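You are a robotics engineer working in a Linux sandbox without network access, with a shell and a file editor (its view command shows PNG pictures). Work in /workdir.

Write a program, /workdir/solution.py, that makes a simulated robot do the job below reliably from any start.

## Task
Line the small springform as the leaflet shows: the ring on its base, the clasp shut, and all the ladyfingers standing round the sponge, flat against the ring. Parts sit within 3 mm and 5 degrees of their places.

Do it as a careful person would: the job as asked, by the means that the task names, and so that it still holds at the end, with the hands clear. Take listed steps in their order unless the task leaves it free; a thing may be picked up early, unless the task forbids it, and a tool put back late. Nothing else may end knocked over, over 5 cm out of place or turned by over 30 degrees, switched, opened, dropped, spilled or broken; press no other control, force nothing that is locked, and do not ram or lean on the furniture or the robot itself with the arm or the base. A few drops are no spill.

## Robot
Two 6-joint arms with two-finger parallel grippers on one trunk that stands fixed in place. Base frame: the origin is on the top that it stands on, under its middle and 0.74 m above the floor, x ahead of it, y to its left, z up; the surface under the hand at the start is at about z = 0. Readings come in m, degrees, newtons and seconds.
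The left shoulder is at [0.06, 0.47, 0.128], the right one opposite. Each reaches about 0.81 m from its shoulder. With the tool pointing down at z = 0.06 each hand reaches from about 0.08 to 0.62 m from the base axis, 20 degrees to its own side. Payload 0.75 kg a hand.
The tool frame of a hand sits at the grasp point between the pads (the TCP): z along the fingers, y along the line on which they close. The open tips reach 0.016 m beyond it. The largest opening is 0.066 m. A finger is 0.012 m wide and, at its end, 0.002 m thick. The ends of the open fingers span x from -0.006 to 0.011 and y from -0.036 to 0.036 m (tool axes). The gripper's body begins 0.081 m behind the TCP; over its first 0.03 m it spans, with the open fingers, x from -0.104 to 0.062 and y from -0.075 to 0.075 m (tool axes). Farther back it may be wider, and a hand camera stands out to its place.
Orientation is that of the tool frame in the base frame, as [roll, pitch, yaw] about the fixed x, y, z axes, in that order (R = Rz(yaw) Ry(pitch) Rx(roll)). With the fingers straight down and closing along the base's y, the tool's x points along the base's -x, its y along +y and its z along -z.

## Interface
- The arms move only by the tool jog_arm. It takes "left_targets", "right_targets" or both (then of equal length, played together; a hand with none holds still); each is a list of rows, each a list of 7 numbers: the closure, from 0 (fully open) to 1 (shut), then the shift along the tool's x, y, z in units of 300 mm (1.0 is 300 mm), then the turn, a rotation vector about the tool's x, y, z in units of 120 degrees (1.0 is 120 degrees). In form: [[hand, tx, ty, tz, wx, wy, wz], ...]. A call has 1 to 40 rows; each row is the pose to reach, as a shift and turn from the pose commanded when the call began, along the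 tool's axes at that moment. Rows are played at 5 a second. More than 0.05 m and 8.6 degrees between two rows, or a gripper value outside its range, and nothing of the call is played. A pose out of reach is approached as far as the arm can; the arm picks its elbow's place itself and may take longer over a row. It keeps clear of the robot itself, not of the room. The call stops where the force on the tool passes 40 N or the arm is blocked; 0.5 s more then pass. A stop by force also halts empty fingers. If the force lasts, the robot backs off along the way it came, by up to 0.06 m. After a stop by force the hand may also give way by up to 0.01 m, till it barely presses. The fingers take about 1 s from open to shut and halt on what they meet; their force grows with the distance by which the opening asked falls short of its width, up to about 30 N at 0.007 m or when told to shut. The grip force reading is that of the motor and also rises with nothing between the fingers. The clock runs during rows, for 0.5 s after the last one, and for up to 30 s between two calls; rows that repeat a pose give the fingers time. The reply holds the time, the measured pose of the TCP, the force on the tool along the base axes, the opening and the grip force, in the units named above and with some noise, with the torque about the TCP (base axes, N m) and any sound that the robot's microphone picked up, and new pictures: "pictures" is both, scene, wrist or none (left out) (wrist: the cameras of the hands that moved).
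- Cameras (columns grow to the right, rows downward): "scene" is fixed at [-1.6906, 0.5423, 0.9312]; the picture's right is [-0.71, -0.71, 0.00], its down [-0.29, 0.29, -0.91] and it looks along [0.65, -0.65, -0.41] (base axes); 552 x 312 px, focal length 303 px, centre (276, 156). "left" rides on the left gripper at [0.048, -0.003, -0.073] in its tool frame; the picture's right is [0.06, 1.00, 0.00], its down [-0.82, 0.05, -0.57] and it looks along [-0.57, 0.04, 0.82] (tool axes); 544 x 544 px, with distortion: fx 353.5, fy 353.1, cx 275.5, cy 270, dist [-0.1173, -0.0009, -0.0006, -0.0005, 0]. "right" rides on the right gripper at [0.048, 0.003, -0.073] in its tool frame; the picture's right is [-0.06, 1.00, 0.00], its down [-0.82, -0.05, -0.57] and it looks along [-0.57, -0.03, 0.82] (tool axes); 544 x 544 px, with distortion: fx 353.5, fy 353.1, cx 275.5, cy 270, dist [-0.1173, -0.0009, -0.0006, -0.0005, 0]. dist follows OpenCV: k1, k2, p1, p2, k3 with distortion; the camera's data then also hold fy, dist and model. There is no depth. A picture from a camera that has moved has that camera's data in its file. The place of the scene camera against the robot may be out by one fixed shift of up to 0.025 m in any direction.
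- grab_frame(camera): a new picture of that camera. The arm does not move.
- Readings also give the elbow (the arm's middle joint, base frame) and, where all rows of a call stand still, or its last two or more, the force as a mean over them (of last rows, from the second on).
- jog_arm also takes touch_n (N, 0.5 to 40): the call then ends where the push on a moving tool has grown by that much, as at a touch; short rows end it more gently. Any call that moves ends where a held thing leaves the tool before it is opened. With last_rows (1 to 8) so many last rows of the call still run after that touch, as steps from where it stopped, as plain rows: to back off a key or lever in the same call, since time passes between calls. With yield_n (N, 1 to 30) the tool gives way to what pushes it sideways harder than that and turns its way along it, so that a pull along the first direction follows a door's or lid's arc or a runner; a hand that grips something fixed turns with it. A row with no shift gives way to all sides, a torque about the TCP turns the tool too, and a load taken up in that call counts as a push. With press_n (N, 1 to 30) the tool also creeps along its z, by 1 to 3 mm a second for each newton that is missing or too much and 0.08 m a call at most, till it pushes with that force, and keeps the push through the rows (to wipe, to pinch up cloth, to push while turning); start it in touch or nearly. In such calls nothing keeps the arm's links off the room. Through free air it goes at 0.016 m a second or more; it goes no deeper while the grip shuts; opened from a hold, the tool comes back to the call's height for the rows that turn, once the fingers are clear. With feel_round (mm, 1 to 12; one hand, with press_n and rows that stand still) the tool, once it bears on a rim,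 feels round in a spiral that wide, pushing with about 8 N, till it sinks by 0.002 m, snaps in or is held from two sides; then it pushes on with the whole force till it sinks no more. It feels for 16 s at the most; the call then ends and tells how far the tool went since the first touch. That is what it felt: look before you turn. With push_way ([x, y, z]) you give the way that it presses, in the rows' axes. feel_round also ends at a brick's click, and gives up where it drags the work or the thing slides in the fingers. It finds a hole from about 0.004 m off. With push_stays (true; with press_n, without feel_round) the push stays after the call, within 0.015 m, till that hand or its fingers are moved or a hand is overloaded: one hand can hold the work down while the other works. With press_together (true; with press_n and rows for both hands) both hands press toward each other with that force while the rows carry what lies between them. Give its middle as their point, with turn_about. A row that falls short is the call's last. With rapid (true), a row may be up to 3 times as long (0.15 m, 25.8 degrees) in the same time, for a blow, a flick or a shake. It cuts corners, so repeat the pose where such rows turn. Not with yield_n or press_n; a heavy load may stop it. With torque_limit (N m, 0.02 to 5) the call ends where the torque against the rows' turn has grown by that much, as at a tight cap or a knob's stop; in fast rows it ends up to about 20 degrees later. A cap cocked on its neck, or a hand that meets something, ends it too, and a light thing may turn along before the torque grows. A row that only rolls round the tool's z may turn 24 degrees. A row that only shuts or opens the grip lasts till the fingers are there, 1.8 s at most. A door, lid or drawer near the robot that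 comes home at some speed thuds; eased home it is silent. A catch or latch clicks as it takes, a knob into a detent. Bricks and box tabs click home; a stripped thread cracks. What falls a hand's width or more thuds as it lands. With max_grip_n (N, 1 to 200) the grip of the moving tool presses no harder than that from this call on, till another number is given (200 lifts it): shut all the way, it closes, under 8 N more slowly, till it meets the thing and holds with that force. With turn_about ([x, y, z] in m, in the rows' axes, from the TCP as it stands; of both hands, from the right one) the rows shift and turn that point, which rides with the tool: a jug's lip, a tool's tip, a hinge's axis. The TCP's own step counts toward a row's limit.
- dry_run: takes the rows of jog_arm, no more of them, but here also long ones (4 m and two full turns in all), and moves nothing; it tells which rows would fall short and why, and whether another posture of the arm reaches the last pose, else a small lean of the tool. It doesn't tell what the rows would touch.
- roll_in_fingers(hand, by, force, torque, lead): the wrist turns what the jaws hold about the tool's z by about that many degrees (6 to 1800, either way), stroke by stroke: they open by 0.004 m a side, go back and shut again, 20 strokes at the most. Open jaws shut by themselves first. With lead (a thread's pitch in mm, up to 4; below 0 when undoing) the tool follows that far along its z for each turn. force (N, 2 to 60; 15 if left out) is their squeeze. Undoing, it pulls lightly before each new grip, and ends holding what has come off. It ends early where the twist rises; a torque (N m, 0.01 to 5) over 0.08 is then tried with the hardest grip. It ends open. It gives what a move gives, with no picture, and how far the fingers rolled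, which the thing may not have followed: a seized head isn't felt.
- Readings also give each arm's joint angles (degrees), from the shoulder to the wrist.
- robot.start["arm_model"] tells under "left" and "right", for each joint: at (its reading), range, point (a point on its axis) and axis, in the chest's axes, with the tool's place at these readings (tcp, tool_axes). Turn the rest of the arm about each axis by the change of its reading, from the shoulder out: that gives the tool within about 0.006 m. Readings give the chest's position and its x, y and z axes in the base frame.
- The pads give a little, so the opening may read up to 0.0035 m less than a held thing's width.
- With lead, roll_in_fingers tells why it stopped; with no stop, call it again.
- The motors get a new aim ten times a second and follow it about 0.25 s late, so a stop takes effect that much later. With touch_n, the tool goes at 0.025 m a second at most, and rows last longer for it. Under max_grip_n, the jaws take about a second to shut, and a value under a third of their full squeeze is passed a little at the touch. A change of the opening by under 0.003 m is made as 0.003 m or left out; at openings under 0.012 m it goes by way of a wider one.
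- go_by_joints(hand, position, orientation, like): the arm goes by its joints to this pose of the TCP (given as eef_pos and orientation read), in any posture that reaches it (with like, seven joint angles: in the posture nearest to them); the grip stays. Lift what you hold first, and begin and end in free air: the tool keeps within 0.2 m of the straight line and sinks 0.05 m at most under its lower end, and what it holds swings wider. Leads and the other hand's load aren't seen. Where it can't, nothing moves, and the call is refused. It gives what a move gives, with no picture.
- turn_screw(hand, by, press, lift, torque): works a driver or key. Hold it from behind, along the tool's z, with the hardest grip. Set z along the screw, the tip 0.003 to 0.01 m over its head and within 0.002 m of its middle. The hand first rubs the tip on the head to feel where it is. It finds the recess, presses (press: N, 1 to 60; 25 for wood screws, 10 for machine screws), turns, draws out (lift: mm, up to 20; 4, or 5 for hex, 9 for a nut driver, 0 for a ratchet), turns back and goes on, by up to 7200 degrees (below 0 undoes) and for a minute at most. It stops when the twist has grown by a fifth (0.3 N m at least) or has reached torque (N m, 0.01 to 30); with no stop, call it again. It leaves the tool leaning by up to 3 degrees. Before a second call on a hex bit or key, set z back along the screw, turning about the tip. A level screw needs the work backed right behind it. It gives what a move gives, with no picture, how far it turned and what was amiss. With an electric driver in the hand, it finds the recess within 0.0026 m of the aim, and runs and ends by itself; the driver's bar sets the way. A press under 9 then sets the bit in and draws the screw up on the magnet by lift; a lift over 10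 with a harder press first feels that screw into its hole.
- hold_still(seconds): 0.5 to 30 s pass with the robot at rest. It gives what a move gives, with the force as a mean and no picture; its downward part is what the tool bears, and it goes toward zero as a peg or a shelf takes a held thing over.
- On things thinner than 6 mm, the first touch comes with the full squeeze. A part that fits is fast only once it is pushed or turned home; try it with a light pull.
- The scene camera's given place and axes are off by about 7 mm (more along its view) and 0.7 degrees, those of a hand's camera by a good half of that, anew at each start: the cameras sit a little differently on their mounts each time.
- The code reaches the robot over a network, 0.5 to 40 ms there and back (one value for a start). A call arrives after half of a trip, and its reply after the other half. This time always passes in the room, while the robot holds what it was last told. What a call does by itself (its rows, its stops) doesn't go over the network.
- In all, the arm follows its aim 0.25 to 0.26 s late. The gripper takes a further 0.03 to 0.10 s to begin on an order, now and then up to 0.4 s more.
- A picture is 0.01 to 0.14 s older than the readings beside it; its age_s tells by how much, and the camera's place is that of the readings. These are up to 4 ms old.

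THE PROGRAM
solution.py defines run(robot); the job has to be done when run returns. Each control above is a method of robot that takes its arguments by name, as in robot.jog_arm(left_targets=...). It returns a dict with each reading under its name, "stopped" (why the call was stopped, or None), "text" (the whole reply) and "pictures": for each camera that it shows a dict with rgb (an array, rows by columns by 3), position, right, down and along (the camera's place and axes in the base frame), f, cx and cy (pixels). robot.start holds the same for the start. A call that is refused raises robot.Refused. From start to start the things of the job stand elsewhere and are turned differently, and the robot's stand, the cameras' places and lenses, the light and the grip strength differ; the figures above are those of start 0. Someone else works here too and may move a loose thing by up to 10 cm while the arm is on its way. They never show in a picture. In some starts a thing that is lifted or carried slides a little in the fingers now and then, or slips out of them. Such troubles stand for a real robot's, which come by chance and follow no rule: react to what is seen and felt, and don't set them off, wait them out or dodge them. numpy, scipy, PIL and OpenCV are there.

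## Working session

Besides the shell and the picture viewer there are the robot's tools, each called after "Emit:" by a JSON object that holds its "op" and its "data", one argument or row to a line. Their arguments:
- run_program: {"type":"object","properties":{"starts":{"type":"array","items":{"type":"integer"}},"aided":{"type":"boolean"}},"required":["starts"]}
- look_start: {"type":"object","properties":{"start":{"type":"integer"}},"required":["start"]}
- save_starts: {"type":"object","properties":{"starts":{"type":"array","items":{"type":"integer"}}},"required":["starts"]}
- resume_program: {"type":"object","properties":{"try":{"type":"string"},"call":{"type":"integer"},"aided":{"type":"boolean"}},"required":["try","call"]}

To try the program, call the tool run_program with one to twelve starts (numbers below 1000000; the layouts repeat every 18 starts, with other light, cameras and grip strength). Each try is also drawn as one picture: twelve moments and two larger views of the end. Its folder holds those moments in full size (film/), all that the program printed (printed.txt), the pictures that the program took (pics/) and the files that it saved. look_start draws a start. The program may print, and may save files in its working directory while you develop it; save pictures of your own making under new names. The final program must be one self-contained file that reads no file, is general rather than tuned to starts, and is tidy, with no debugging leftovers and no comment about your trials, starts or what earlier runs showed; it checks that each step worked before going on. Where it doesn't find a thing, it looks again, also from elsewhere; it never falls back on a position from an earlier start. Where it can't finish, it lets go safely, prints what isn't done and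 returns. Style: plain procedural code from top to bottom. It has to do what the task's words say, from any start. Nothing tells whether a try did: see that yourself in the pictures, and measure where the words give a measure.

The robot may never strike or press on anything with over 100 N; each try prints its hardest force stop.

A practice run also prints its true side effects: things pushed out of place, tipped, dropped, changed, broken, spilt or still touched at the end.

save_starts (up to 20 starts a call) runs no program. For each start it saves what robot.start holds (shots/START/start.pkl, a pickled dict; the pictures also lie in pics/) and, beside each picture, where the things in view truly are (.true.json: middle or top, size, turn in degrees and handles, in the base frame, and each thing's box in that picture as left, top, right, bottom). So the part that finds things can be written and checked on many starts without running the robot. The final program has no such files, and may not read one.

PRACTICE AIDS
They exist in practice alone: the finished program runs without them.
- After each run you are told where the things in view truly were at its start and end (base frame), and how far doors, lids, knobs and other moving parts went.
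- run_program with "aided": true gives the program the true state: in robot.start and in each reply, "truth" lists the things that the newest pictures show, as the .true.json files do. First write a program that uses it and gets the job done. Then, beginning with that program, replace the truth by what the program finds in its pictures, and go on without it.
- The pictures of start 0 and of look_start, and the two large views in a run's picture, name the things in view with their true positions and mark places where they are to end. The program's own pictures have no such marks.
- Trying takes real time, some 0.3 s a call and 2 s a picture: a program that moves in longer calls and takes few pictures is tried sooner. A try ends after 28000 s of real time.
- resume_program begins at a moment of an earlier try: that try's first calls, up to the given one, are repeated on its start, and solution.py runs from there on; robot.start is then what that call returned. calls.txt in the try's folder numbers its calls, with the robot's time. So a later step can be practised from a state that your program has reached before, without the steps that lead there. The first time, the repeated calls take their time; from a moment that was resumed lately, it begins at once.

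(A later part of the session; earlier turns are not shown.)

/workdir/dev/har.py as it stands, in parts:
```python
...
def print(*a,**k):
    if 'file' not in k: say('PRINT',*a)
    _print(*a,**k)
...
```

Emit:
{"op": "run_program", "data": {
  "starts": [100,101,102,103,104,105,106,107,108,109]
}}

```text
start 100: the program ran to its end; ended at 464 s after 384 calls; force stops 0; side effects: none; picture: runs/042_start100/film.png
truly, at the start (base frame, m): small pan base middle [0.33, 0.039, 0.015], turned 64.0 degrees; small pan ring middle [0.36, 0.333, 0.026], turned -45.0 degrees; ladyfinger middle [0.374, -0.299, 0.052], turned -171.0 degrees; ladyfinger middle [0.368, -0.263, 0.052], turned -171.0 degrees; ladyfinger middle [0.363, -0.227, 0.052], turned -171.0 degrees; ladyfinger middle [0.357, -0.192, 0.052], turned -171.0 degrees; ladyfinger middle [0.352, -0.156, 0.052], turned -171.0 degrees; ladyfinger middle [0.346, -0.121, 0.052], turned -171.0 degrees; ladyfinger middle [0.318, -0.307, 0.052], turned -171.0 degrees; ladyfinger middle [0.313, -0.272, 0.052], turned -171.0 degrees; ladyfinger middle [0.307, -0.236, 0.052], turned -171.0 degrees; ladyfinger middle [0.302, -0.201, 0.052], turned -171.0 degrees; ladyfinger middle [0.296, -0.165, 0.052], turned -171.0 degrees; ladyfinger middle [0.291, -0.129, 0.052], turned -171.0 degrees; striped tea towel middle [0.37, -0.43, 0.023], its own corners [[0.37, -0.462, 0.001], [0.48, -0.37, 0.009], [0.367, -0.375, 0.039], [0.214, -0.519, 0.001]], 21% lying open; springform leaflet middle [0.598, 0.053, 0.133], turned -90.0 degrees
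truly, at the end (base frame, m): small pan base middle [0.152, -0.078, 0.015], turned 72.0 degrees; small pan ring middle [0.151, -0.078, 0.029], turned -130.0 degrees; ladyfinger middle [0.128, -0.127, 0.049], turned 153.0 degrees; ladyfinger middle [0.106, -0.108, 0.049], turned 123.0 degrees; ladyfinger middle [0.097, -0.081, 0.049], turned -87.0 degrees; ladyfinger middle [0.102, -0.053, 0.049], turned -117.0 degrees; ladyfinger middle [0.12, -0.032, 0.049], turned -146.0 degrees; ladyfinger middle [0.148, -0.023, 0.049], turned -176.0 degrees; ladyfinger middle [0.176, -0.028, 0.049], turned 153.0 degrees; ladyfinger middle [0.197, -0.046, 0.049], turned 124.0 degrees; ladyfinger middle [0.206, -0.073, 0.049], turned -86.0 degrees; ladyfinger middle [0.201, -0.101, 0.049], turned -116.0 degrees; ladyfinger middle [0.183, -0.123, 0.049], turned -146.0 degrees; ladyfinger middle [0.157, -0.132, 0.049], turned -176.0 degrees; small pan clasp middle [0.106, -0.023, 0.031], turned to 0.0 degrees (shut 0.0, open 90.0); biscuit rack middle [0.329, -0.217, 0.015], turned -81.0 degrees
truly, parts that move: small pan clasp turns from 0 (shut) to 90 (open) degrees: 90 at the start, -0 to 90 on the way, 0 at the end
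The springform is lined.

start 101: the program ran to its end; ended at 438 s after 361 calls; force stops 0; side effects: none; picture: runs/042_start101/film.png
truly, at the start (base frame, m): small pan base middle [0.33, 0.038, 0.015], turned 135.0 degrees; small pan ring middle [0.285, 0.294, 0.026], turned -160.0 degrees; ladyfinger middle [0.328, -0.301, 0.052], turned -178.0 degrees; ladyfinger middle [0.327, -0.265, 0.052], turned -178.0 degrees; ladyfinger middle [0.325, -0.229, 0.052], turned -178.0 degrees; ladyfinger middle [0.324, -0.193, 0.052], turned -178.0 degrees; ladyfinger middle [0.322, -0.157, 0.052], turned -178.0 degrees; ladyfinger middle [0.321, -0.121, 0.052], turned -178.0 degrees; ladyfinger middle [0.272, -0.303, 0.052], turned -178.0 degrees; ladyfinger middle [0.271, -0.267, 0.052], turned -178.0 degrees; ladyfinger middle [0.269, -0.231, 0.052], turned -178.0 degrees; ladyfinger middle [0.268, -0.195, 0.052], turned -178.0 degrees; ladyfinger middle [0.266, -0.159, 0.052], turned -178.0 degrees; ladyfinger middle [0.265, -0.123, 0.052], turned -178.0 degrees; biscuit rack middle [0.297, -0.212, 0.015], turned -88.0 degrees; springform leaflet middle [0.581, 0.106, 0.133], turned -91.0 degrees
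truly, at the end (base frame, m): small pan base middle [0.148, -0.1, 0.015], turned 131.0 degrees; small pan ring middle [0.148, -0.1, 0.029], turned -127.0 degrees; ladyfinger middle [0.129, -0.15, 0.049], turned 158.0 degrees; ladyfinger middle [0.105, -0.133, 0.049], turned 127.0 degrees; ladyfinger middle [0.094, -0.107, 0.049], turned -83.0 degrees; ladyfinger middle [0.097, -0.079, 0.049], turned -112.0 degrees; ladyfinger middle [0.114, -0.056, 0.049], turned -142.0 degrees; ladyfinger middle [0.141, -0.046, 0.049], turned -173.0 degrees; ladyfinger middle [0.169, -0.049, 0.049], turned 158.0 degrees; ladyfinger middle [0.191, -0.066, 0.049], turned 129.0 degrees; ladyfinger middle [0.202, -0.091, 0.049], turned -82.0 degrees; ladyfinger middle [0.2, -0.119, 0.049], turned -111.0 degrees; ladyfinger middle [0.183, -0.143, 0.049], turned -143.0 degrees; ladyfinger middle [0.156, -0.155, 0.049], turned -171.0 degrees; small pan clasp middle [0.1, -0.048, 0.031], turned to 0.0 degrees (shut 0.0, open 90.0); biscuit rack middle [0.284, -0.226, 0.015], turned -88.0 degrees
truly, parts that move: small pan clasp turns from 0 (shut) to 90 (open) degrees: 90 at the start, -0 to 90 on the way, 0 at the end
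The springform is lined.

start 102: the program ran to its end; ended at 521 s after 420 calls; force stops 0; side effects: none; picture: runs/042_start102/film.png
truly, at the start (base frame, m): small pan base middle [0.278, -0.035, 0.015], turned -132.0 degrees; small pan ring middle [0.354, 0.208, 0.026], turned -83.0 degrees; ladyfinger middle [0.335, -0.361, 0.052], turned -179.0 degrees; ladyfinger middle [0.334, -0.325, 0.052], turned -179.0 degrees; ladyfinger middle [0.333, -0.289, 0.052], turned -179.0 degrees; ladyfinger middle [0.332, -0.253, 0.052], turned -179.0 degrees; ladyfinger middle [0.332, -0.217, 0.052], turned -179.0 degrees; ladyfinger middle [0.331, -0.181, 0.052], turned -179.0 degrees; ladyfinger middle [0.279, -0.362, 0.052], turned -179.0 degrees; ladyfinger middle [0.278, -0.326, 0.052], turned -179.0 degrees; ladyfinger middle [0.277, -0.29, 0.052], turned -179.0 degrees; ladyfinger middle [0.276, -0.254, 0.052], turned -179.0 degrees; ladyfinger middle [0.276, -0.218, 0.052], turned -179.0 degrees; ladyfinger middle [0.275, -0.182, 0.052], turned -179.0 degrees; striped tea towel middle [0.37, -0.48, 0.023], its own corners [[0.37, -0.512, 0.001], [0.48, -0.42, 0.009], [0.367, -0.425, 0.039], [0.214, -0.569, 0.001]], 21% lying open; biscuit rack middle [0.305, -0.272, 0.015], turned -89.0 degrees
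truly, at the end (base frame, m): small pan base middle [0.177, -0.066, 0.015], turned -131.0 degrees; small pan ring middle [0.177, -0.066, 0.029], turned -131.0 degrees; ladyfinger middle [0.154, -0.116, 0.049], turned 156.0 degrees; ladyfinger middle [0.132, -0.097, 0.049], turned 124.0 degrees; ladyfinger middle [0.122, -0.071, 0.049], turned -86.0 degrees; ladyfinger middle [0.127, -0.043, 0.049], turned -115.0 degrees; ladyfinger middle [0.146, -0.022, 0.049], turned -146.0 degrees; ladyfinger middle [0.174, -0.01, 0.049], turned -176.0 degrees; ladyfinger middle [0.201, -0.016, 0.049], turned 154.0 degrees; ladyfinger middle [0.224, -0.035, 0.049], turned 122.0 degrees; ladyfinger middle [0.231, -0.062, 0.049], turned -84.0 degrees; ladyfinger middle [0.228, -0.091, 0.049], turned -118.0 degrees; ladyfinger middle [0.209, -0.112, 0.049], turned -145.0 degrees; ladyfinger middle [0.182, -0.122, 0.049], turned -175.0 degrees; small pan clasp middle [0.132, -0.01, 0.031], turned to 0.0 degrees (shut 0.0, open 90.0); biscuit rack middle [0.298, -0.278, 0.015], turned -89.0 degrees
truly, parts that move: small pan clasp turns from 0 (shut) to 90 (open) degrees: 90 at the start, -0 to 90 on the way, 0 at the end; cream bakery box lid turns from 90 (shut) to 0 (open) degrees: 0 at the start, 0 to 0 on the way, 0 at the end; cream bakery box right lid wing turns from 90 (shut) to 0 (open) degrees: 0 at the start, 0 to 0 on the way, 0 at the end; cream bakery box right back ear turns from 90 (shut) to 0 (open) degrees: 0 at the start, 0 to 0 on the way, 0 at the end; cream bakery box back wall turns from 90 (shut) to 0 (open) degrees: -0 at the start, -0 to -0 on the way, -0 at the end; cream bakery box right side turns from 90 (shut) to 0 (open) degrees: 0 at the start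, 0 to 0 on the way, 0 at the end
Trouble: ladyfingers had shifted and were set again
Trouble: ladyfingers had shifted and were set again
The springform is lined.

start 103: the program ran to its end; ended at 442 s after 375 calls; force stops 0; side effects: none; picture: runs/042_start103/film.png
truly, at the start (base frame, m): small pan base middle [0.287, 0.147, 0.015], turned -97.0 degrees; small pan ring middle [0.331, 0.391, 0.026], turned -114.0 degrees; ladyfinger middle [0.309, -0.295, 0.052], turned 174.0 degrees; ladyfinger middle [0.313, -0.259, 0.052], turned 174.0 degrees; ladyfinger middle [0.317, -0.223, 0.052], turned 174.0 degrees; ladyfinger middle [0.321, -0.188, 0.052], turned 174.0 degrees; ladyfinger middle [0.325, -0.152, 0.052], turned 174.0 degrees; ladyfinger middle [0.329, -0.116, 0.052], turned 174.0 degrees; ladyfinger middle [0.258, -0.253, 0.052], turned 174.0 degrees; ladyfinger middle [0.261, -0.217, 0.052], turned 174.0 degrees; ladyfinger middle [0.265, -0.181, 0.052], turned 174.0 degrees; ladyfinger middle [0.269, -0.146, 0.052], turned 174.0 degrees; ladyfinger middle [0.273, -0.11, 0.052], turned 174.0 degrees; springform leaflet middle [0.538, 0.034, 0.133], turned -106.0 degrees; striped tea towel middle [0.37, -0.43, 0.023], its own corners [[0.37, -0.462, 0.001], [0.48, -0.37, 0.009], [0.367, -0.375, 0.039], [0.214, -0.519, 0.001]], 21% lying open; biscuit rack middle [0.291, -0.202, 0.015], turned -96.0 degrees
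truly, at the end (base frame, m): small pan base middle [0.164, -0.089, 0.015], turned -90.0 degrees; small pan ring middle [0.163, -0.088, 0.029], turned -120.0 degrees; ladyfinger middle [0.151, -0.142, 0.049], turned 165.0 degrees; ladyfinger middle [0.125, -0.127, 0.049], turned 134.0 degrees; ladyfinger middle [0.111, -0.103, 0.049], turned 105.0 degrees; ladyfinger middle [0.11, -0.075, 0.049], turned -106.0 degrees; ladyfinger middle [0.124, -0.05, 0.049], turned -134.0 degrees; ladyfinger middle [0.149, -0.036, 0.049], turned -164.0 degrees; ladyfinger middle [0.179, -0.036, 0.049], turned 165.0 degrees; ladyfinger middle [0.203, -0.05, 0.049], turned 134.0 degrees; ladyfinger middle [0.217, -0.075, 0.049], turned 104.0 degrees; ladyfinger middle [0.217, -0.102, 0.049], turned -105.0 degrees; ladyfinger middle [0.204, -0.127, 0.049], turned -135.0 degrees; ladyfinger middle [0.178, -0.141, 0.049], turned -165.0 degrees; small pan clasp middle [0.109, -0.042, 0.031], turned to 0.0 degrees (shut 0.0, open 90.0); biscuit rack middle [0.281, -0.219, 0.015], turned -96.0 degrees
truly, parts that move: small pan clasp turns from 0 (shut) to 90 (open) degrees: 90 at the start, -0 to 90 on the way, 0 at the end
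The springform is lined.

start 104: the program ran to its end; ended at 450 s after 360 calls; force stops 0; side effects: none; picture: runs/042_start104/film.png
truly, at the start (base frame, m): small pan base middle [0.291, 0.027, 0.015], turned 145.0 degrees; small pan ring middle [0.223, 0.346, 0.026], turned -74.0 degrees; ladyfinger middle [0.437, -0.281, 0.052], turned -154.0 degrees; ladyfinger middle [0.422, -0.248, 0.052], turned -154.0 degrees; ladyfinger middle [0.406, -0.216, 0.052], turned -154.0 degrees; ladyfinger middle [0.39, -0.184, 0.052], turned -154.0 degrees; ladyfinger middle [0.374, -0.151, 0.052], turned -154.0 degrees; ladyfinger middle [0.358, -0.119, 0.052], turned -154.0 degrees; ladyfinger middle [0.387, -0.305, 0.052], turned -154.0 degrees; ladyfinger middle [0.371, -0.273, 0.052], turned -154.0 degrees; ladyfinger middle [0.355, -0.241, 0.052], turned -154.0 degrees; ladyfinger middle [0.34, -0.208, 0.052], turned -154.0 degrees; ladyfinger middle [0.324, -0.176, 0.052], turned -154.0 degrees; ladyfinger middle [0.308, -0.144, 0.052], turned -154.0 degrees; striped tea towel middle [0.37, -0.43, 0.023], its own corners [[0.37, -0.462, 0.001], [0.48, -0.37, 0.009], [0.367, -0.375, 0.039], [0.214, -0.519, 0.001]], 21% lying open; biscuit rack middle [0.373, -0.212, 0.015], turned -64.0 degrees
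truly, at the end (base frame, m): small pan base middle [0.186, -0.067, 0.015], turned 147.0 degrees; small pan ring middle [0.185, -0.067, 0.029], turned -132.0 degrees; ladyfinger middle [0.161, -0.116, 0.049], turned 153.0 degrees; ladyfinger middle [0.139, -0.097, 0.049], turned 122.0 degrees; ladyfinger middle [0.13, -0.07, 0.049], turned -89.0 degrees; ladyfinger middle [0.136, -0.043, 0.049], turned -118.0 degrees; ladyfinger middle [0.156, -0.021, 0.049], turned -148.0 degrees; ladyfinger middle [0.183, -0.012, 0.049], turned -179.0 degrees; ladyfinger middle [0.211, -0.017, 0.049], turned 152.0 degrees; ladyfinger middle [0.232, -0.037, 0.049], turned 122.0 degrees; ladyfinger middle [0.241, -0.065, 0.049], turned -89.0 degrees; ladyfinger middle [0.234, -0.092, 0.049], turned -117.0 degrees; ladyfinger middle [0.216, -0.113, 0.049], turned -147.0 degrees; ladyfinger middle [0.19, -0.122, 0.049], turned -177.0 degrees; small pan clasp middle [0.142, -0.011, 0.031], turned to 0.0 degrees (shut 0.0, open 90.0); biscuit rack middle [0.372, -0.213, 0.015], turned -64.0 degrees
truly, parts that move: small pan clasp turns from 0 (shut) to 90 (open) degrees: 90 at the start, -0 to 90 on the way, 0 at the end; cream bakery box right lid wing turns from 90 (shut) to 0 (open) degrees: 0 at the start, 0 to 0 on the way, 0 at the end; cream bakery box right back ear turns from 90 (shut) to 0 (open) degrees: 0 at the start, 0 to 0 on the way, 0 at the end; cream bakery box right side turns from 90 (shut) to 0 (open) degrees: 0 at the start, 0 to 0 on the way, 0 at the end
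The springform is lined.

start 105: the program ran to its end; ended at 454 s after 373 calls; force stops 0; side effects: none; picture: runs/042_start105/film.png
truly, at the start (base frame, m): small pan base middle [0.318, 0.032, 0.015], turned -147.0 degrees; small pan ring middle [0.272, 0.42, 0.026], turned -170.0 degrees; ladyfinger middle [0.342, -0.31, 0.052], turned 174.0 degrees; ladyfinger middle [0.346, -0.274, 0.052], turned 174.0 degrees; ladyfinger middle [0.35, -0.238, 0.052], turned 174.0 degrees; ladyfinger middle [0.353, -0.203, 0.052], turned 174.0 degrees; ladyfinger middle [0.357, -0.167, 0.052], turned 174.0 degrees; ladyfinger middle [0.361, -0.131, 0.052], turned 174.0 degrees; ladyfinger middle [0.286, -0.304, 0.052], turned 174.0 degrees; ladyfinger middle [0.29, -0.268, 0.052], turned 174.0 degrees; ladyfinger middle [0.294, -0.233, 0.052], turned 174.0 degrees; ladyfinger middle [0.298, -0.197, 0.052], turned 174.0 degrees; ladyfinger middle [0.301, -0.161, 0.052], turned 174.0 degrees; ladyfinger middle [0.305, -0.125, 0.052], turned 174.0 degrees; small pan clasp middle [0.243, 0.51, 0.028], turned to 90.0 degrees (shut 0.0, open 90.0); striped tea towel middle [0.37, -0.43, 0.023], its own corners [[0.37, -0.462, 0.001], [0.48, -0.37, 0.009], [0.367, -0.375, 0.039], [0.214, -0.519, 0.001]], 21% lying open
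truly, at the end (base frame, m): small pan base middle [0.179, -0.072, 0.015], turned -144.0 degrees; small pan ring middle [0.179, -0.07, 0.029], turned -119.0 degrees; ladyfinger middle [0.165, -0.125, 0.049], turned 165.0 degrees; ladyfinger middle [0.14, -0.11, 0.049], turned 135.0 degrees; ladyfinger middle [0.126, -0.087, 0.049], turned 105.0 degrees; ladyfinger middle [0.126, -0.058, 0.049], turned -105.0 degrees; ladyfinger middle [0.14, -0.033, 0.049], turned -133.0 degrees; ladyfinger middle [0.164, -0.018, 0.049], turned -164.0 degrees; ladyfinger middle [0.192, -0.018, 0.049], turned 165.0 degrees; ladyfinger middle [0.218, -0.033, 0.049], turned 134.0 degrees; ladyfinger middle [0.232, -0.057, 0.049], turned 106.0 degrees; ladyfinger middle [0.233, -0.085, 0.049], turned -105.0 degrees; ladyfinger middle [0.219, -0.11, 0.049], turned -134.0 degrees; ladyfinger middle [0.194, -0.125, 0.049], turned -164.0 degrees; small pan clasp middle [0.124, -0.025, 0.031], turned to 0.0 degrees (shut 0.0, open 90.0); biscuit rack middle [0.318, -0.226, 0.015], turned -97.0 degrees
truly, parts that move: small pan clasp turns from 0 (shut) to 90 (open) degrees: 90 at the start, -0 to 90 on the way, 0 at the end
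The springform is lined.

start 106: the program ran to its end; ended at 483 s after 387 calls; force stops 0; side effects: none; picture: runs/042_start106/film.png
truly, at the start (base frame, m): small pan base middle [0.29, 0.042, 0.015], turned -177.0 degrees; small pan ring middle [0.306, 0.253, 0.026], turned -46.0 degrees; ladyfinger middle [0.402, -0.403, 0.052], turned -168.0 degrees; ladyfinger middle [0.395, -0.368, 0.052], turned -168.0 degrees; ladyfinger middle [0.388, -0.333, 0.052], turned -168.0 degrees; ladyfinger middle [0.38, -0.298, 0.052], turned -168.0 degrees; ladyfinger middle [0.373, -0.262, 0.052], turned -168.0 degrees; ladyfinger middle [0.366, -0.227, 0.052], turned -168.0 degrees; ladyfinger middle [0.347, -0.415, 0.052], turned -168.0 degrees; ladyfinger middle [0.34, -0.379, 0.052], turned -168.0 degrees; ladyfinger middle [0.333, -0.344, 0.052], turned -168.0 degrees; ladyfinger middle [0.325, -0.309, 0.052], turned -168.0 degrees; ladyfinger middle [0.318, -0.274, 0.052], turned -168.0 degrees; ladyfinger middle [0.311, -0.238, 0.052], turned -168.0 degrees; striped tea towel middle [0.37, -0.53, 0.023], its own corners [[0.37, -0.562, 0.001], [0.48, -0.47, 0.009], [0.367, -0.475, 0.039], [0.214, -0.619, 0.001]], 21% lying open; biscuit rack middle [0.357, -0.321, 0.015], turned -78.0 degrees
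truly, at the end (base frame, m): small pan base middle [0.203, -0.08, 0.015], turned -173.0 degrees; small pan ring middle [0.203, -0.08, 0.029], turned -127.0 degrees; ladyfinger middle [0.183, -0.131, 0.049], turned 158.0 degrees; ladyfinger middle [0.159, -0.114, 0.049], turned 126.0 degrees; ladyfinger middle [0.149, -0.086, 0.049], turned -83.0 degrees; ladyfinger middle [0.153, -0.058, 0.049], turned -112.0 degrees; ladyfinger middle [0.17, -0.036, 0.049], turned -143.0 degrees; ladyfinger middle [0.196, -0.025, 0.049], turned -173.0 degrees; ladyfinger middle [0.223, -0.029, 0.049], turned 157.0 degrees; ladyfinger middle [0.246, -0.046, 0.049], turned 128.0 degrees; ladyfinger middle [0.259, -0.071, 0.049], turned -83.0 degrees; ladyfinger middle [0.255, -0.1, 0.049], turned -111.0 degrees; ladyfinger middle [0.239, -0.123, 0.049], turned -142.0 degrees; ladyfinger middle [0.212, -0.135, 0.049], turned -172.0 degrees; small pan clasp middle [0.155, -0.027, 0.031], turned to 0.0 degrees (shut 0.0, open 90.0); biscuit rack middle [0.354, -0.323, 0.015], turned -78.0 degrees
truly, parts that move: small pan clasp turns from 0 (shut) to 90 (open) degrees: 90 at the start, -0 to 90 on the way, 0 at the end
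Trouble: ladyfinger 4 is not at its place
The springform is lined.

start 107: the program ran to its end; ended at 447 s after 376 calls; force stops 0; side effects: none; picture: runs/042_start107/film.png
truly, at the start (base frame, m): small pan base middle [0.348, 0.06, 0.015], turned 143.0 degrees; small pan ring middle [0.324, 0.339, 0.026], turned -127.0 degrees; ladyfinger middle [0.308, -0.292, 0.052], turned 167.0 degrees; ladyfinger middle [0.316, -0.257, 0.052], turned 167.0 degrees; ladyfinger middle [0.324, -0.222, 0.052], turned 167.0 degrees; ladyfinger middle [0.332, -0.187, 0.052], turned 167.0 degrees; ladyfinger middle [0.34, -0.152, 0.052], turned 167.0 degrees; ladyfinger middle [0.348, -0.117, 0.052], turned 167.0 degrees; ladyfinger middle [0.253, -0.28, 0.052], turned 167.0 degrees; ladyfinger middle [0.261, -0.245, 0.052], turned 167.0 degrees; ladyfinger middle [0.269, -0.209, 0.052], turned 167.0 degrees; ladyfinger middle [0.277, -0.174, 0.052], turned 167.0 degrees; ladyfinger middle [0.286, -0.139, 0.052], turned 167.0 degrees; ladyfinger middle [0.294, -0.104, 0.052], turned 167.0 degrees; biscuit rack middle [0.301, -0.198, 0.015], turned -103.0 degrees; springform leaflet middle [0.585, 0.03, 0.133], turned -93.0 degrees
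truly, at the end (base frame, m): small pan base middle [0.169, -0.08, 0.015], turned 141.0 degrees; small pan ring middle [0.169, -0.079, 0.029], turned -123.0 degrees; ladyfinger middle [0.153, -0.131, 0.049], turned 162.0 degrees; ladyfinger middle [0.129, -0.117, 0.049], turned 132.0 degrees; ladyfinger middle [0.116, -0.092, 0.049], turned 101.0 degrees; ladyfinger middle [0.117, -0.064, 0.049], turned -109.0 degrees; ladyfinger middle [0.132, -0.039, 0.049], turned -138.0 degrees; ladyfinger middle [0.157, -0.026, 0.049], turned -168.0 degrees; ladyfinger middle [0.187, -0.028, 0.049], turned 162.0 degrees; ladyfinger middle [0.21, -0.044, 0.049], turned 132.0 degrees; ladyfinger middle [0.224, -0.068, 0.049], turned 101.0 degrees; ladyfinger middle [0.223, -0.098, 0.049], turned -107.0 degrees; ladyfinger middle [0.207, -0.119, 0.049], turned -137.0 degrees; ladyfinger middle [0.181, -0.133, 0.049], turned -167.0 degrees; small pan clasp middle [0.117, -0.031, 0.031], turned to 0.0 degrees (shut 0.0, open 90.0); biscuit rack middle [0.294, -0.21, 0.015], turned -103.0 degrees
truly, parts that move: small pan clasp turns from 0 (shut) to 90 (open) degrees: 90 at the start, -0 to 90 on the way, 0 at the end
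The springform is lined.

start 108: the program ran to its end; ended at 471 s after 376 calls; force stops 0; side effects: none; picture: runs/042_start108/film.png
truly, at the start (base frame, m): small pan base middle [0.344, 0.09, 0.015], turned -75.0 degrees; small pan ring middle [0.309, 0.411, 0.026], turned -70.0 degrees; ladyfinger middle [0.356, -0.295, 0.052], turned -180.0 degrees; ladyfinger middle [0.356, -0.259, 0.052], turned -180.0 degrees; ladyfinger middle [0.356, -0.223, 0.052], turned -180.0 degrees; ladyfinger middle [0.356, -0.187, 0.052], turned -180.0 degrees; ladyfinger middle [0.356, -0.151, 0.052], turned -180.0 degrees; ladyfinger middle [0.356, -0.115, 0.052], turned -180.0 degrees; ladyfinger middle [0.3, -0.295, 0.052], turned -180.0 degrees; ladyfinger middle [0.3, -0.259, 0.052], turned -180.0 degrees; ladyfinger middle [0.3, -0.223, 0.052], turned -180.0 degrees; ladyfinger middle [0.3, -0.187, 0.052], turned -180.0 degrees; ladyfinger middle [0.3, -0.151, 0.052], turned -180.0 degrees; ladyfinger middle [0.3, -0.115, 0.052], turned -180.0 degrees; biscuit rack middle [0.328, -0.205, 0.015], turned -90.0 degrees; springform leaflet middle [0.562, 0.09, 0.133], turned -90.0 degrees
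truly, at the end (base frame, m): small pan base middle [0.16, -0.089, 0.015], turned -73.0 degrees; small pan ring middle [0.16, -0.089, 0.029], turned -154.0 degrees; ladyfinger middle [0.119, -0.125, 0.049], turned 131.0 degrees; ladyfinger middle [0.106, -0.1, 0.049], turned 100.0 degrees; ladyfinger middle [0.109, -0.072, 0.049], turned -110.0 degrees; ladyfinger middle [0.123, -0.049, 0.049], turned -140.0 degrees; ladyfinger middle [0.15, -0.035, 0.049], turned -169.0 degrees; ladyfinger middle [0.177, -0.037, 0.049], turned 160.0 degrees; ladyfinger middle [0.202, -0.054, 0.049], turned 130.0 degrees; ladyfinger middle [0.214, -0.079, 0.049], turned 101.0 degrees; ladyfinger middle [0.212, -0.108, 0.049], turned -109.0 degrees; ladyfinger middle [0.197, -0.13, 0.049], turned -139.0 degrees; ladyfinger middle [0.172, -0.143, 0.049], turned -168.0 degrees; ladyfinger middle [0.142, -0.141, 0.049], turned 162.0 degrees; small pan clasp middle [0.141, -0.021, 0.031], turned to 0.0 degrees (shut 0.0, open 90.0); biscuit rack middle [0.327, -0.207, 0.015], turned -90.0 degrees
truly, parts that move: small pan clasp turns from 0 (shut) to 90 (open) degrees: 90 at the start, -0 to 90 on the way, 0 at the end
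The springform is lined.

start 109: the program ran to its end; ended at 485 s after 393 calls; force stops 0; side effects: none; picture: runs/042_start109/film.png
truly, at the start (base frame, m): small pan base middle [0.268, -0.04, 0.015], turned -171.0 degrees; small pan ring middle [0.251, 0.347, 0.026], turned -60.0 degrees; ladyfinger middle [0.324, -0.356, 0.052], turned 169.0 degrees; ladyfinger middle [0.331, -0.321, 0.052], turned 169.0 degrees; ladyfinger middle [0.338, -0.285, 0.052], turned 169.0 degrees; ladyfinger middle [0.344, -0.25, 0.052], turned 169.0 degrees; ladyfinger middle [0.351, -0.215, 0.052], turned 169.0 degrees; ladyfinger middle [0.358, -0.179, 0.052], turned 169.0 degrees; ladyfinger middle [0.269, -0.346, 0.052], turned 169.0 degrees; ladyfinger middle [0.276, -0.31, 0.052], turned 169.0 degrees; ladyfinger middle [0.283, -0.275, 0.052], turned 169.0 degrees; ladyfinger middle [0.289, -0.24, 0.052], turned 169.0 degrees; ladyfinger middle [0.296, -0.204, 0.052], turned 169.0 degrees; ladyfinger middle [0.303, -0.169, 0.052], turned 169.0 degrees; biscuit rack middle [0.313, -0.263, 0.015], turned -101.0 degrees; striped tea towel middle [0.37, -0.48, 0.023], its own corners [[0.37, -0.512, 0.001], [0.48, -0.42, 0.009], [0.367, -0.425, 0.039], [0.214, -0.569, 0.001]], 21% lying open
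truly, at the end (base frame, m): small pan base middle [0.206, -0.081, 0.015], turned -171.0 degrees; small pan ring middle [0.206, -0.08, 0.029], turned -170.0 degrees; ladyfinger middle [0.158, -0.106, 0.049], turned 116.0 degrees; ladyfinger middle [0.152, -0.076, 0.049], turned -96.0 degrees; ladyfinger middle [0.162, -0.05, 0.049], turned -125.0 degrees; ladyfinger middle [0.183, -0.032, 0.049], turned -156.0 degrees; ladyfinger middle [0.211, -0.026, 0.049], turned 176.0 degrees; ladyfinger middle [0.237, -0.035, 0.049], turned 146.0 degrees; ladyfinger middle [0.256, -0.058, 0.049], turned 115.0 degrees; ladyfinger middle [0.261, -0.085, 0.049], turned -94.0 degrees; ladyfinger middle [0.252, -0.112, 0.049], turned -125.0 degrees; ladyfinger middle [0.229, -0.13, 0.049], turned -155.0 degrees; ladyfinger middle [0.202, -0.136, 0.049], turned 176.0 degrees; ladyfinger middle [0.175, -0.127, 0.049], turned 145.0 degrees; small pan clasp middle [0.207, -0.009, 0.031], turned to 0.0 degrees (shut 0.0, open 90.0); biscuit rack middle [0.307, -0.269, 0.015], turned -101.0 degrees
truly, parts that move: small pan clasp turns from 0 (shut) to 90 (open) degrees: 90 at the start, -0 to 90 on the way, 0 at the end
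Trouble: the ring has been moved
The springform is lined.
```

```bash
cd /workdir/dev && ls ../runs/042_start102 && cat > fin.py <<'EOF'
"""fin.py file: lines 'start bx by rx ry ryaw | x y yaw, ...' (mm, degrees), copied from the replies"""
import sys,numpy as np
w=lambda a,m:(a+m/2)%m-m/2
for l in open(sys.argv[1]):
    h,b=l.split('|'); s,bx,by,rx,ry,yaw=map(float,h.split()); P=np.array([list(map(float,x.split())) for x in b.split(',')]); o=[]
    for c in ((bx,by),(rx,ry)):
        d=P[:,:2]-c; az=np.degrees(np.arctan2(d[:,1],d[:,0])); slot=az-w(az-yaw-15,30)
        e=np.linalg.norm(d-55.2*np.c_[np.cos(np.radians(slot)),np.sin(np.radians(slot))],axis=1); r=np.hypot(*d.T)
        o.append('r %.1f..%.1f max %.1f'%(r.min(),r.max(),e.max()))
    print(int(s),'n',len(set(np.round(w(slot,360)).astype(int))),'| vs base',o[0],'| vs ring',o[1],'| yaw %.0f'%np.abs(w(P[:,2]-slot-90,180)).max(),'| ring off %.1f'%np.hypot(bx-rx,by-ry))
EOF
cat > r042.txt <<'EOF'
100 152 -78 151 -78 -130|128 -127 153,106 -108 123,97 -81 -87,102 -53 -117,120 -32 -146,148 -23 -176,176 -28 153,197 -46 124,206 -73 -86,201 -101 -116,183 -123 -146,157 -132 -176
101 148 -100 148 -100 -127|129 -150 158,105 -133 127,94 -107 -83,97 -79 -112,114 -56 -142,141 -46 -173,169 -49 158,191 -66 129,202 -91 -82,200 -119 -111,183 -143 -143,156 -155 -171
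102 177 -66 177 -66 -131|154 -116 156,132 -97 124,122 -71 -86,127 -43 -115,146 -22 -146,174 -10 -176,201 -16 154,224 -35 122,231 -62 -84,228 -91 -118,209 -112 -145,182 -122 -175
103 164 -89 163 -88 -120|151 -142 165,125 -127 134,111 -103 105,110 -75 -106,124 -50 -134,149 -36 -164,179 -36 165,203 -50 134,217 -75 104,217 -102 -105,204 -127 -135,178 -141 -165
104 186 -67 185 -67 -132|161 -116 153,139 -97 122,130 -70 -89,136 -43 -118,156 -21 -148,183 -12 -179,211 -17 152,232 -37 122,241 -65 -89,234 -92 -117,216 -113 -147,190 -122 -177
105 179 -72 179 -70 -119|165 -125 165,140 -110 135,126 -87 105,126 -58 -105,140 -33 -133,164 -18 -164,192 -18 165,218 -33 134,232 -57 106,233 -85 -105,219 -110 -134,194 -125 -164
106 203 -80 203 -80 -127|183 -131 158,159 -114 126,149 -86 -83,153 -58 -112,170 -36 -143,196 -25 -173,223 -29 157,246 -46 128,259 -71 -83,255 -100 -111,239 -123 -142,212 -135 -172
107 169 -80 169 -79 -123|153 -131 162,129 -117 132,116 -92 101,117 -64 -109,132 -39 -138,157 -26 -168,187 -28 162,210 -44 132,224 -68 101,223 -98 -107,207 -119 -137,181 -133 -167
108 160 -89 160 -89 -154|119 -125 131,106 -100 100,109 -72 -110,123 -49 -140,150 -35 -169,177 -37 160,202 -54 130,214 -79 101,212 -108 -109,197 -130 -139,172 -143 -168,142 -141 162
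109 206 -81 206 -80 -170|158 -106 116,152 -76 -96,162 -50 -125,183 -32 -156,211 -26 176,237 -35 146,256 -58 115,261 -85 -94,252 -112 -125,229 -130 -155,202 -136 176,175 -127 145
EOF
python3 fin.py r042.txt
```

```text
calls.txt
film
film.png
pics
printed.txt
solution.py
100 n 12 | vs base r 54.1..56.0 max 1.8 | vs ring r 54.1..56.0 max 2.1 | yaw 2 | ring off 1.0
101 n 12 | vs base r 53.5..55.6 max 2.1 | vs ring r 53.5..55.6 max 2.1 | yaw 1 | ring off 0.0
102 n 12 | vs base r 53.8..56.8 max 1.8 | vs ring r 53.8..56.8 max 1.8 | yaw 2 | ring off 0.0
103 n 12 | vs base r 53.9..55.9 max 1.4 | vs ring r 53.9..56.6 max 2.4 | yaw 1 | ring off 1.4
104 n 12 | vs base r 54.1..56.1 max 1.3 | vs ring r 54.4..56.4 max 2.1 | yaw 2 | ring off 1.0
105 n 12 | vs base r 54.5..56.0 max 1.8 | vs ring r 53.6..57.0 max 2.8 | yaw 2 | ring off 2.0
106 n 12 | vs base r 54.3..56.7 max 2.1 | vs ring r 54.3..56.7 max 2.1 | yaw 2 | ring off 0.0
107 n 12 | vs base r 53.5..56.9 max 2.3 | vs ring r 53.9..57.2 max 2.5 | yaw 1 | ring off 1.0
108 n 12 | vs base r 53.8..55.4 max 1.8 | vs ring r 53.8..55.4 max 1.8 | yaw 1 | ring off 0.0
109 n 12 | vs base r 53.8..55.5 max 2.6 | vs ring r 53.2..56.3 max 3.4 | yaw 1 | ring off 1.0
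```

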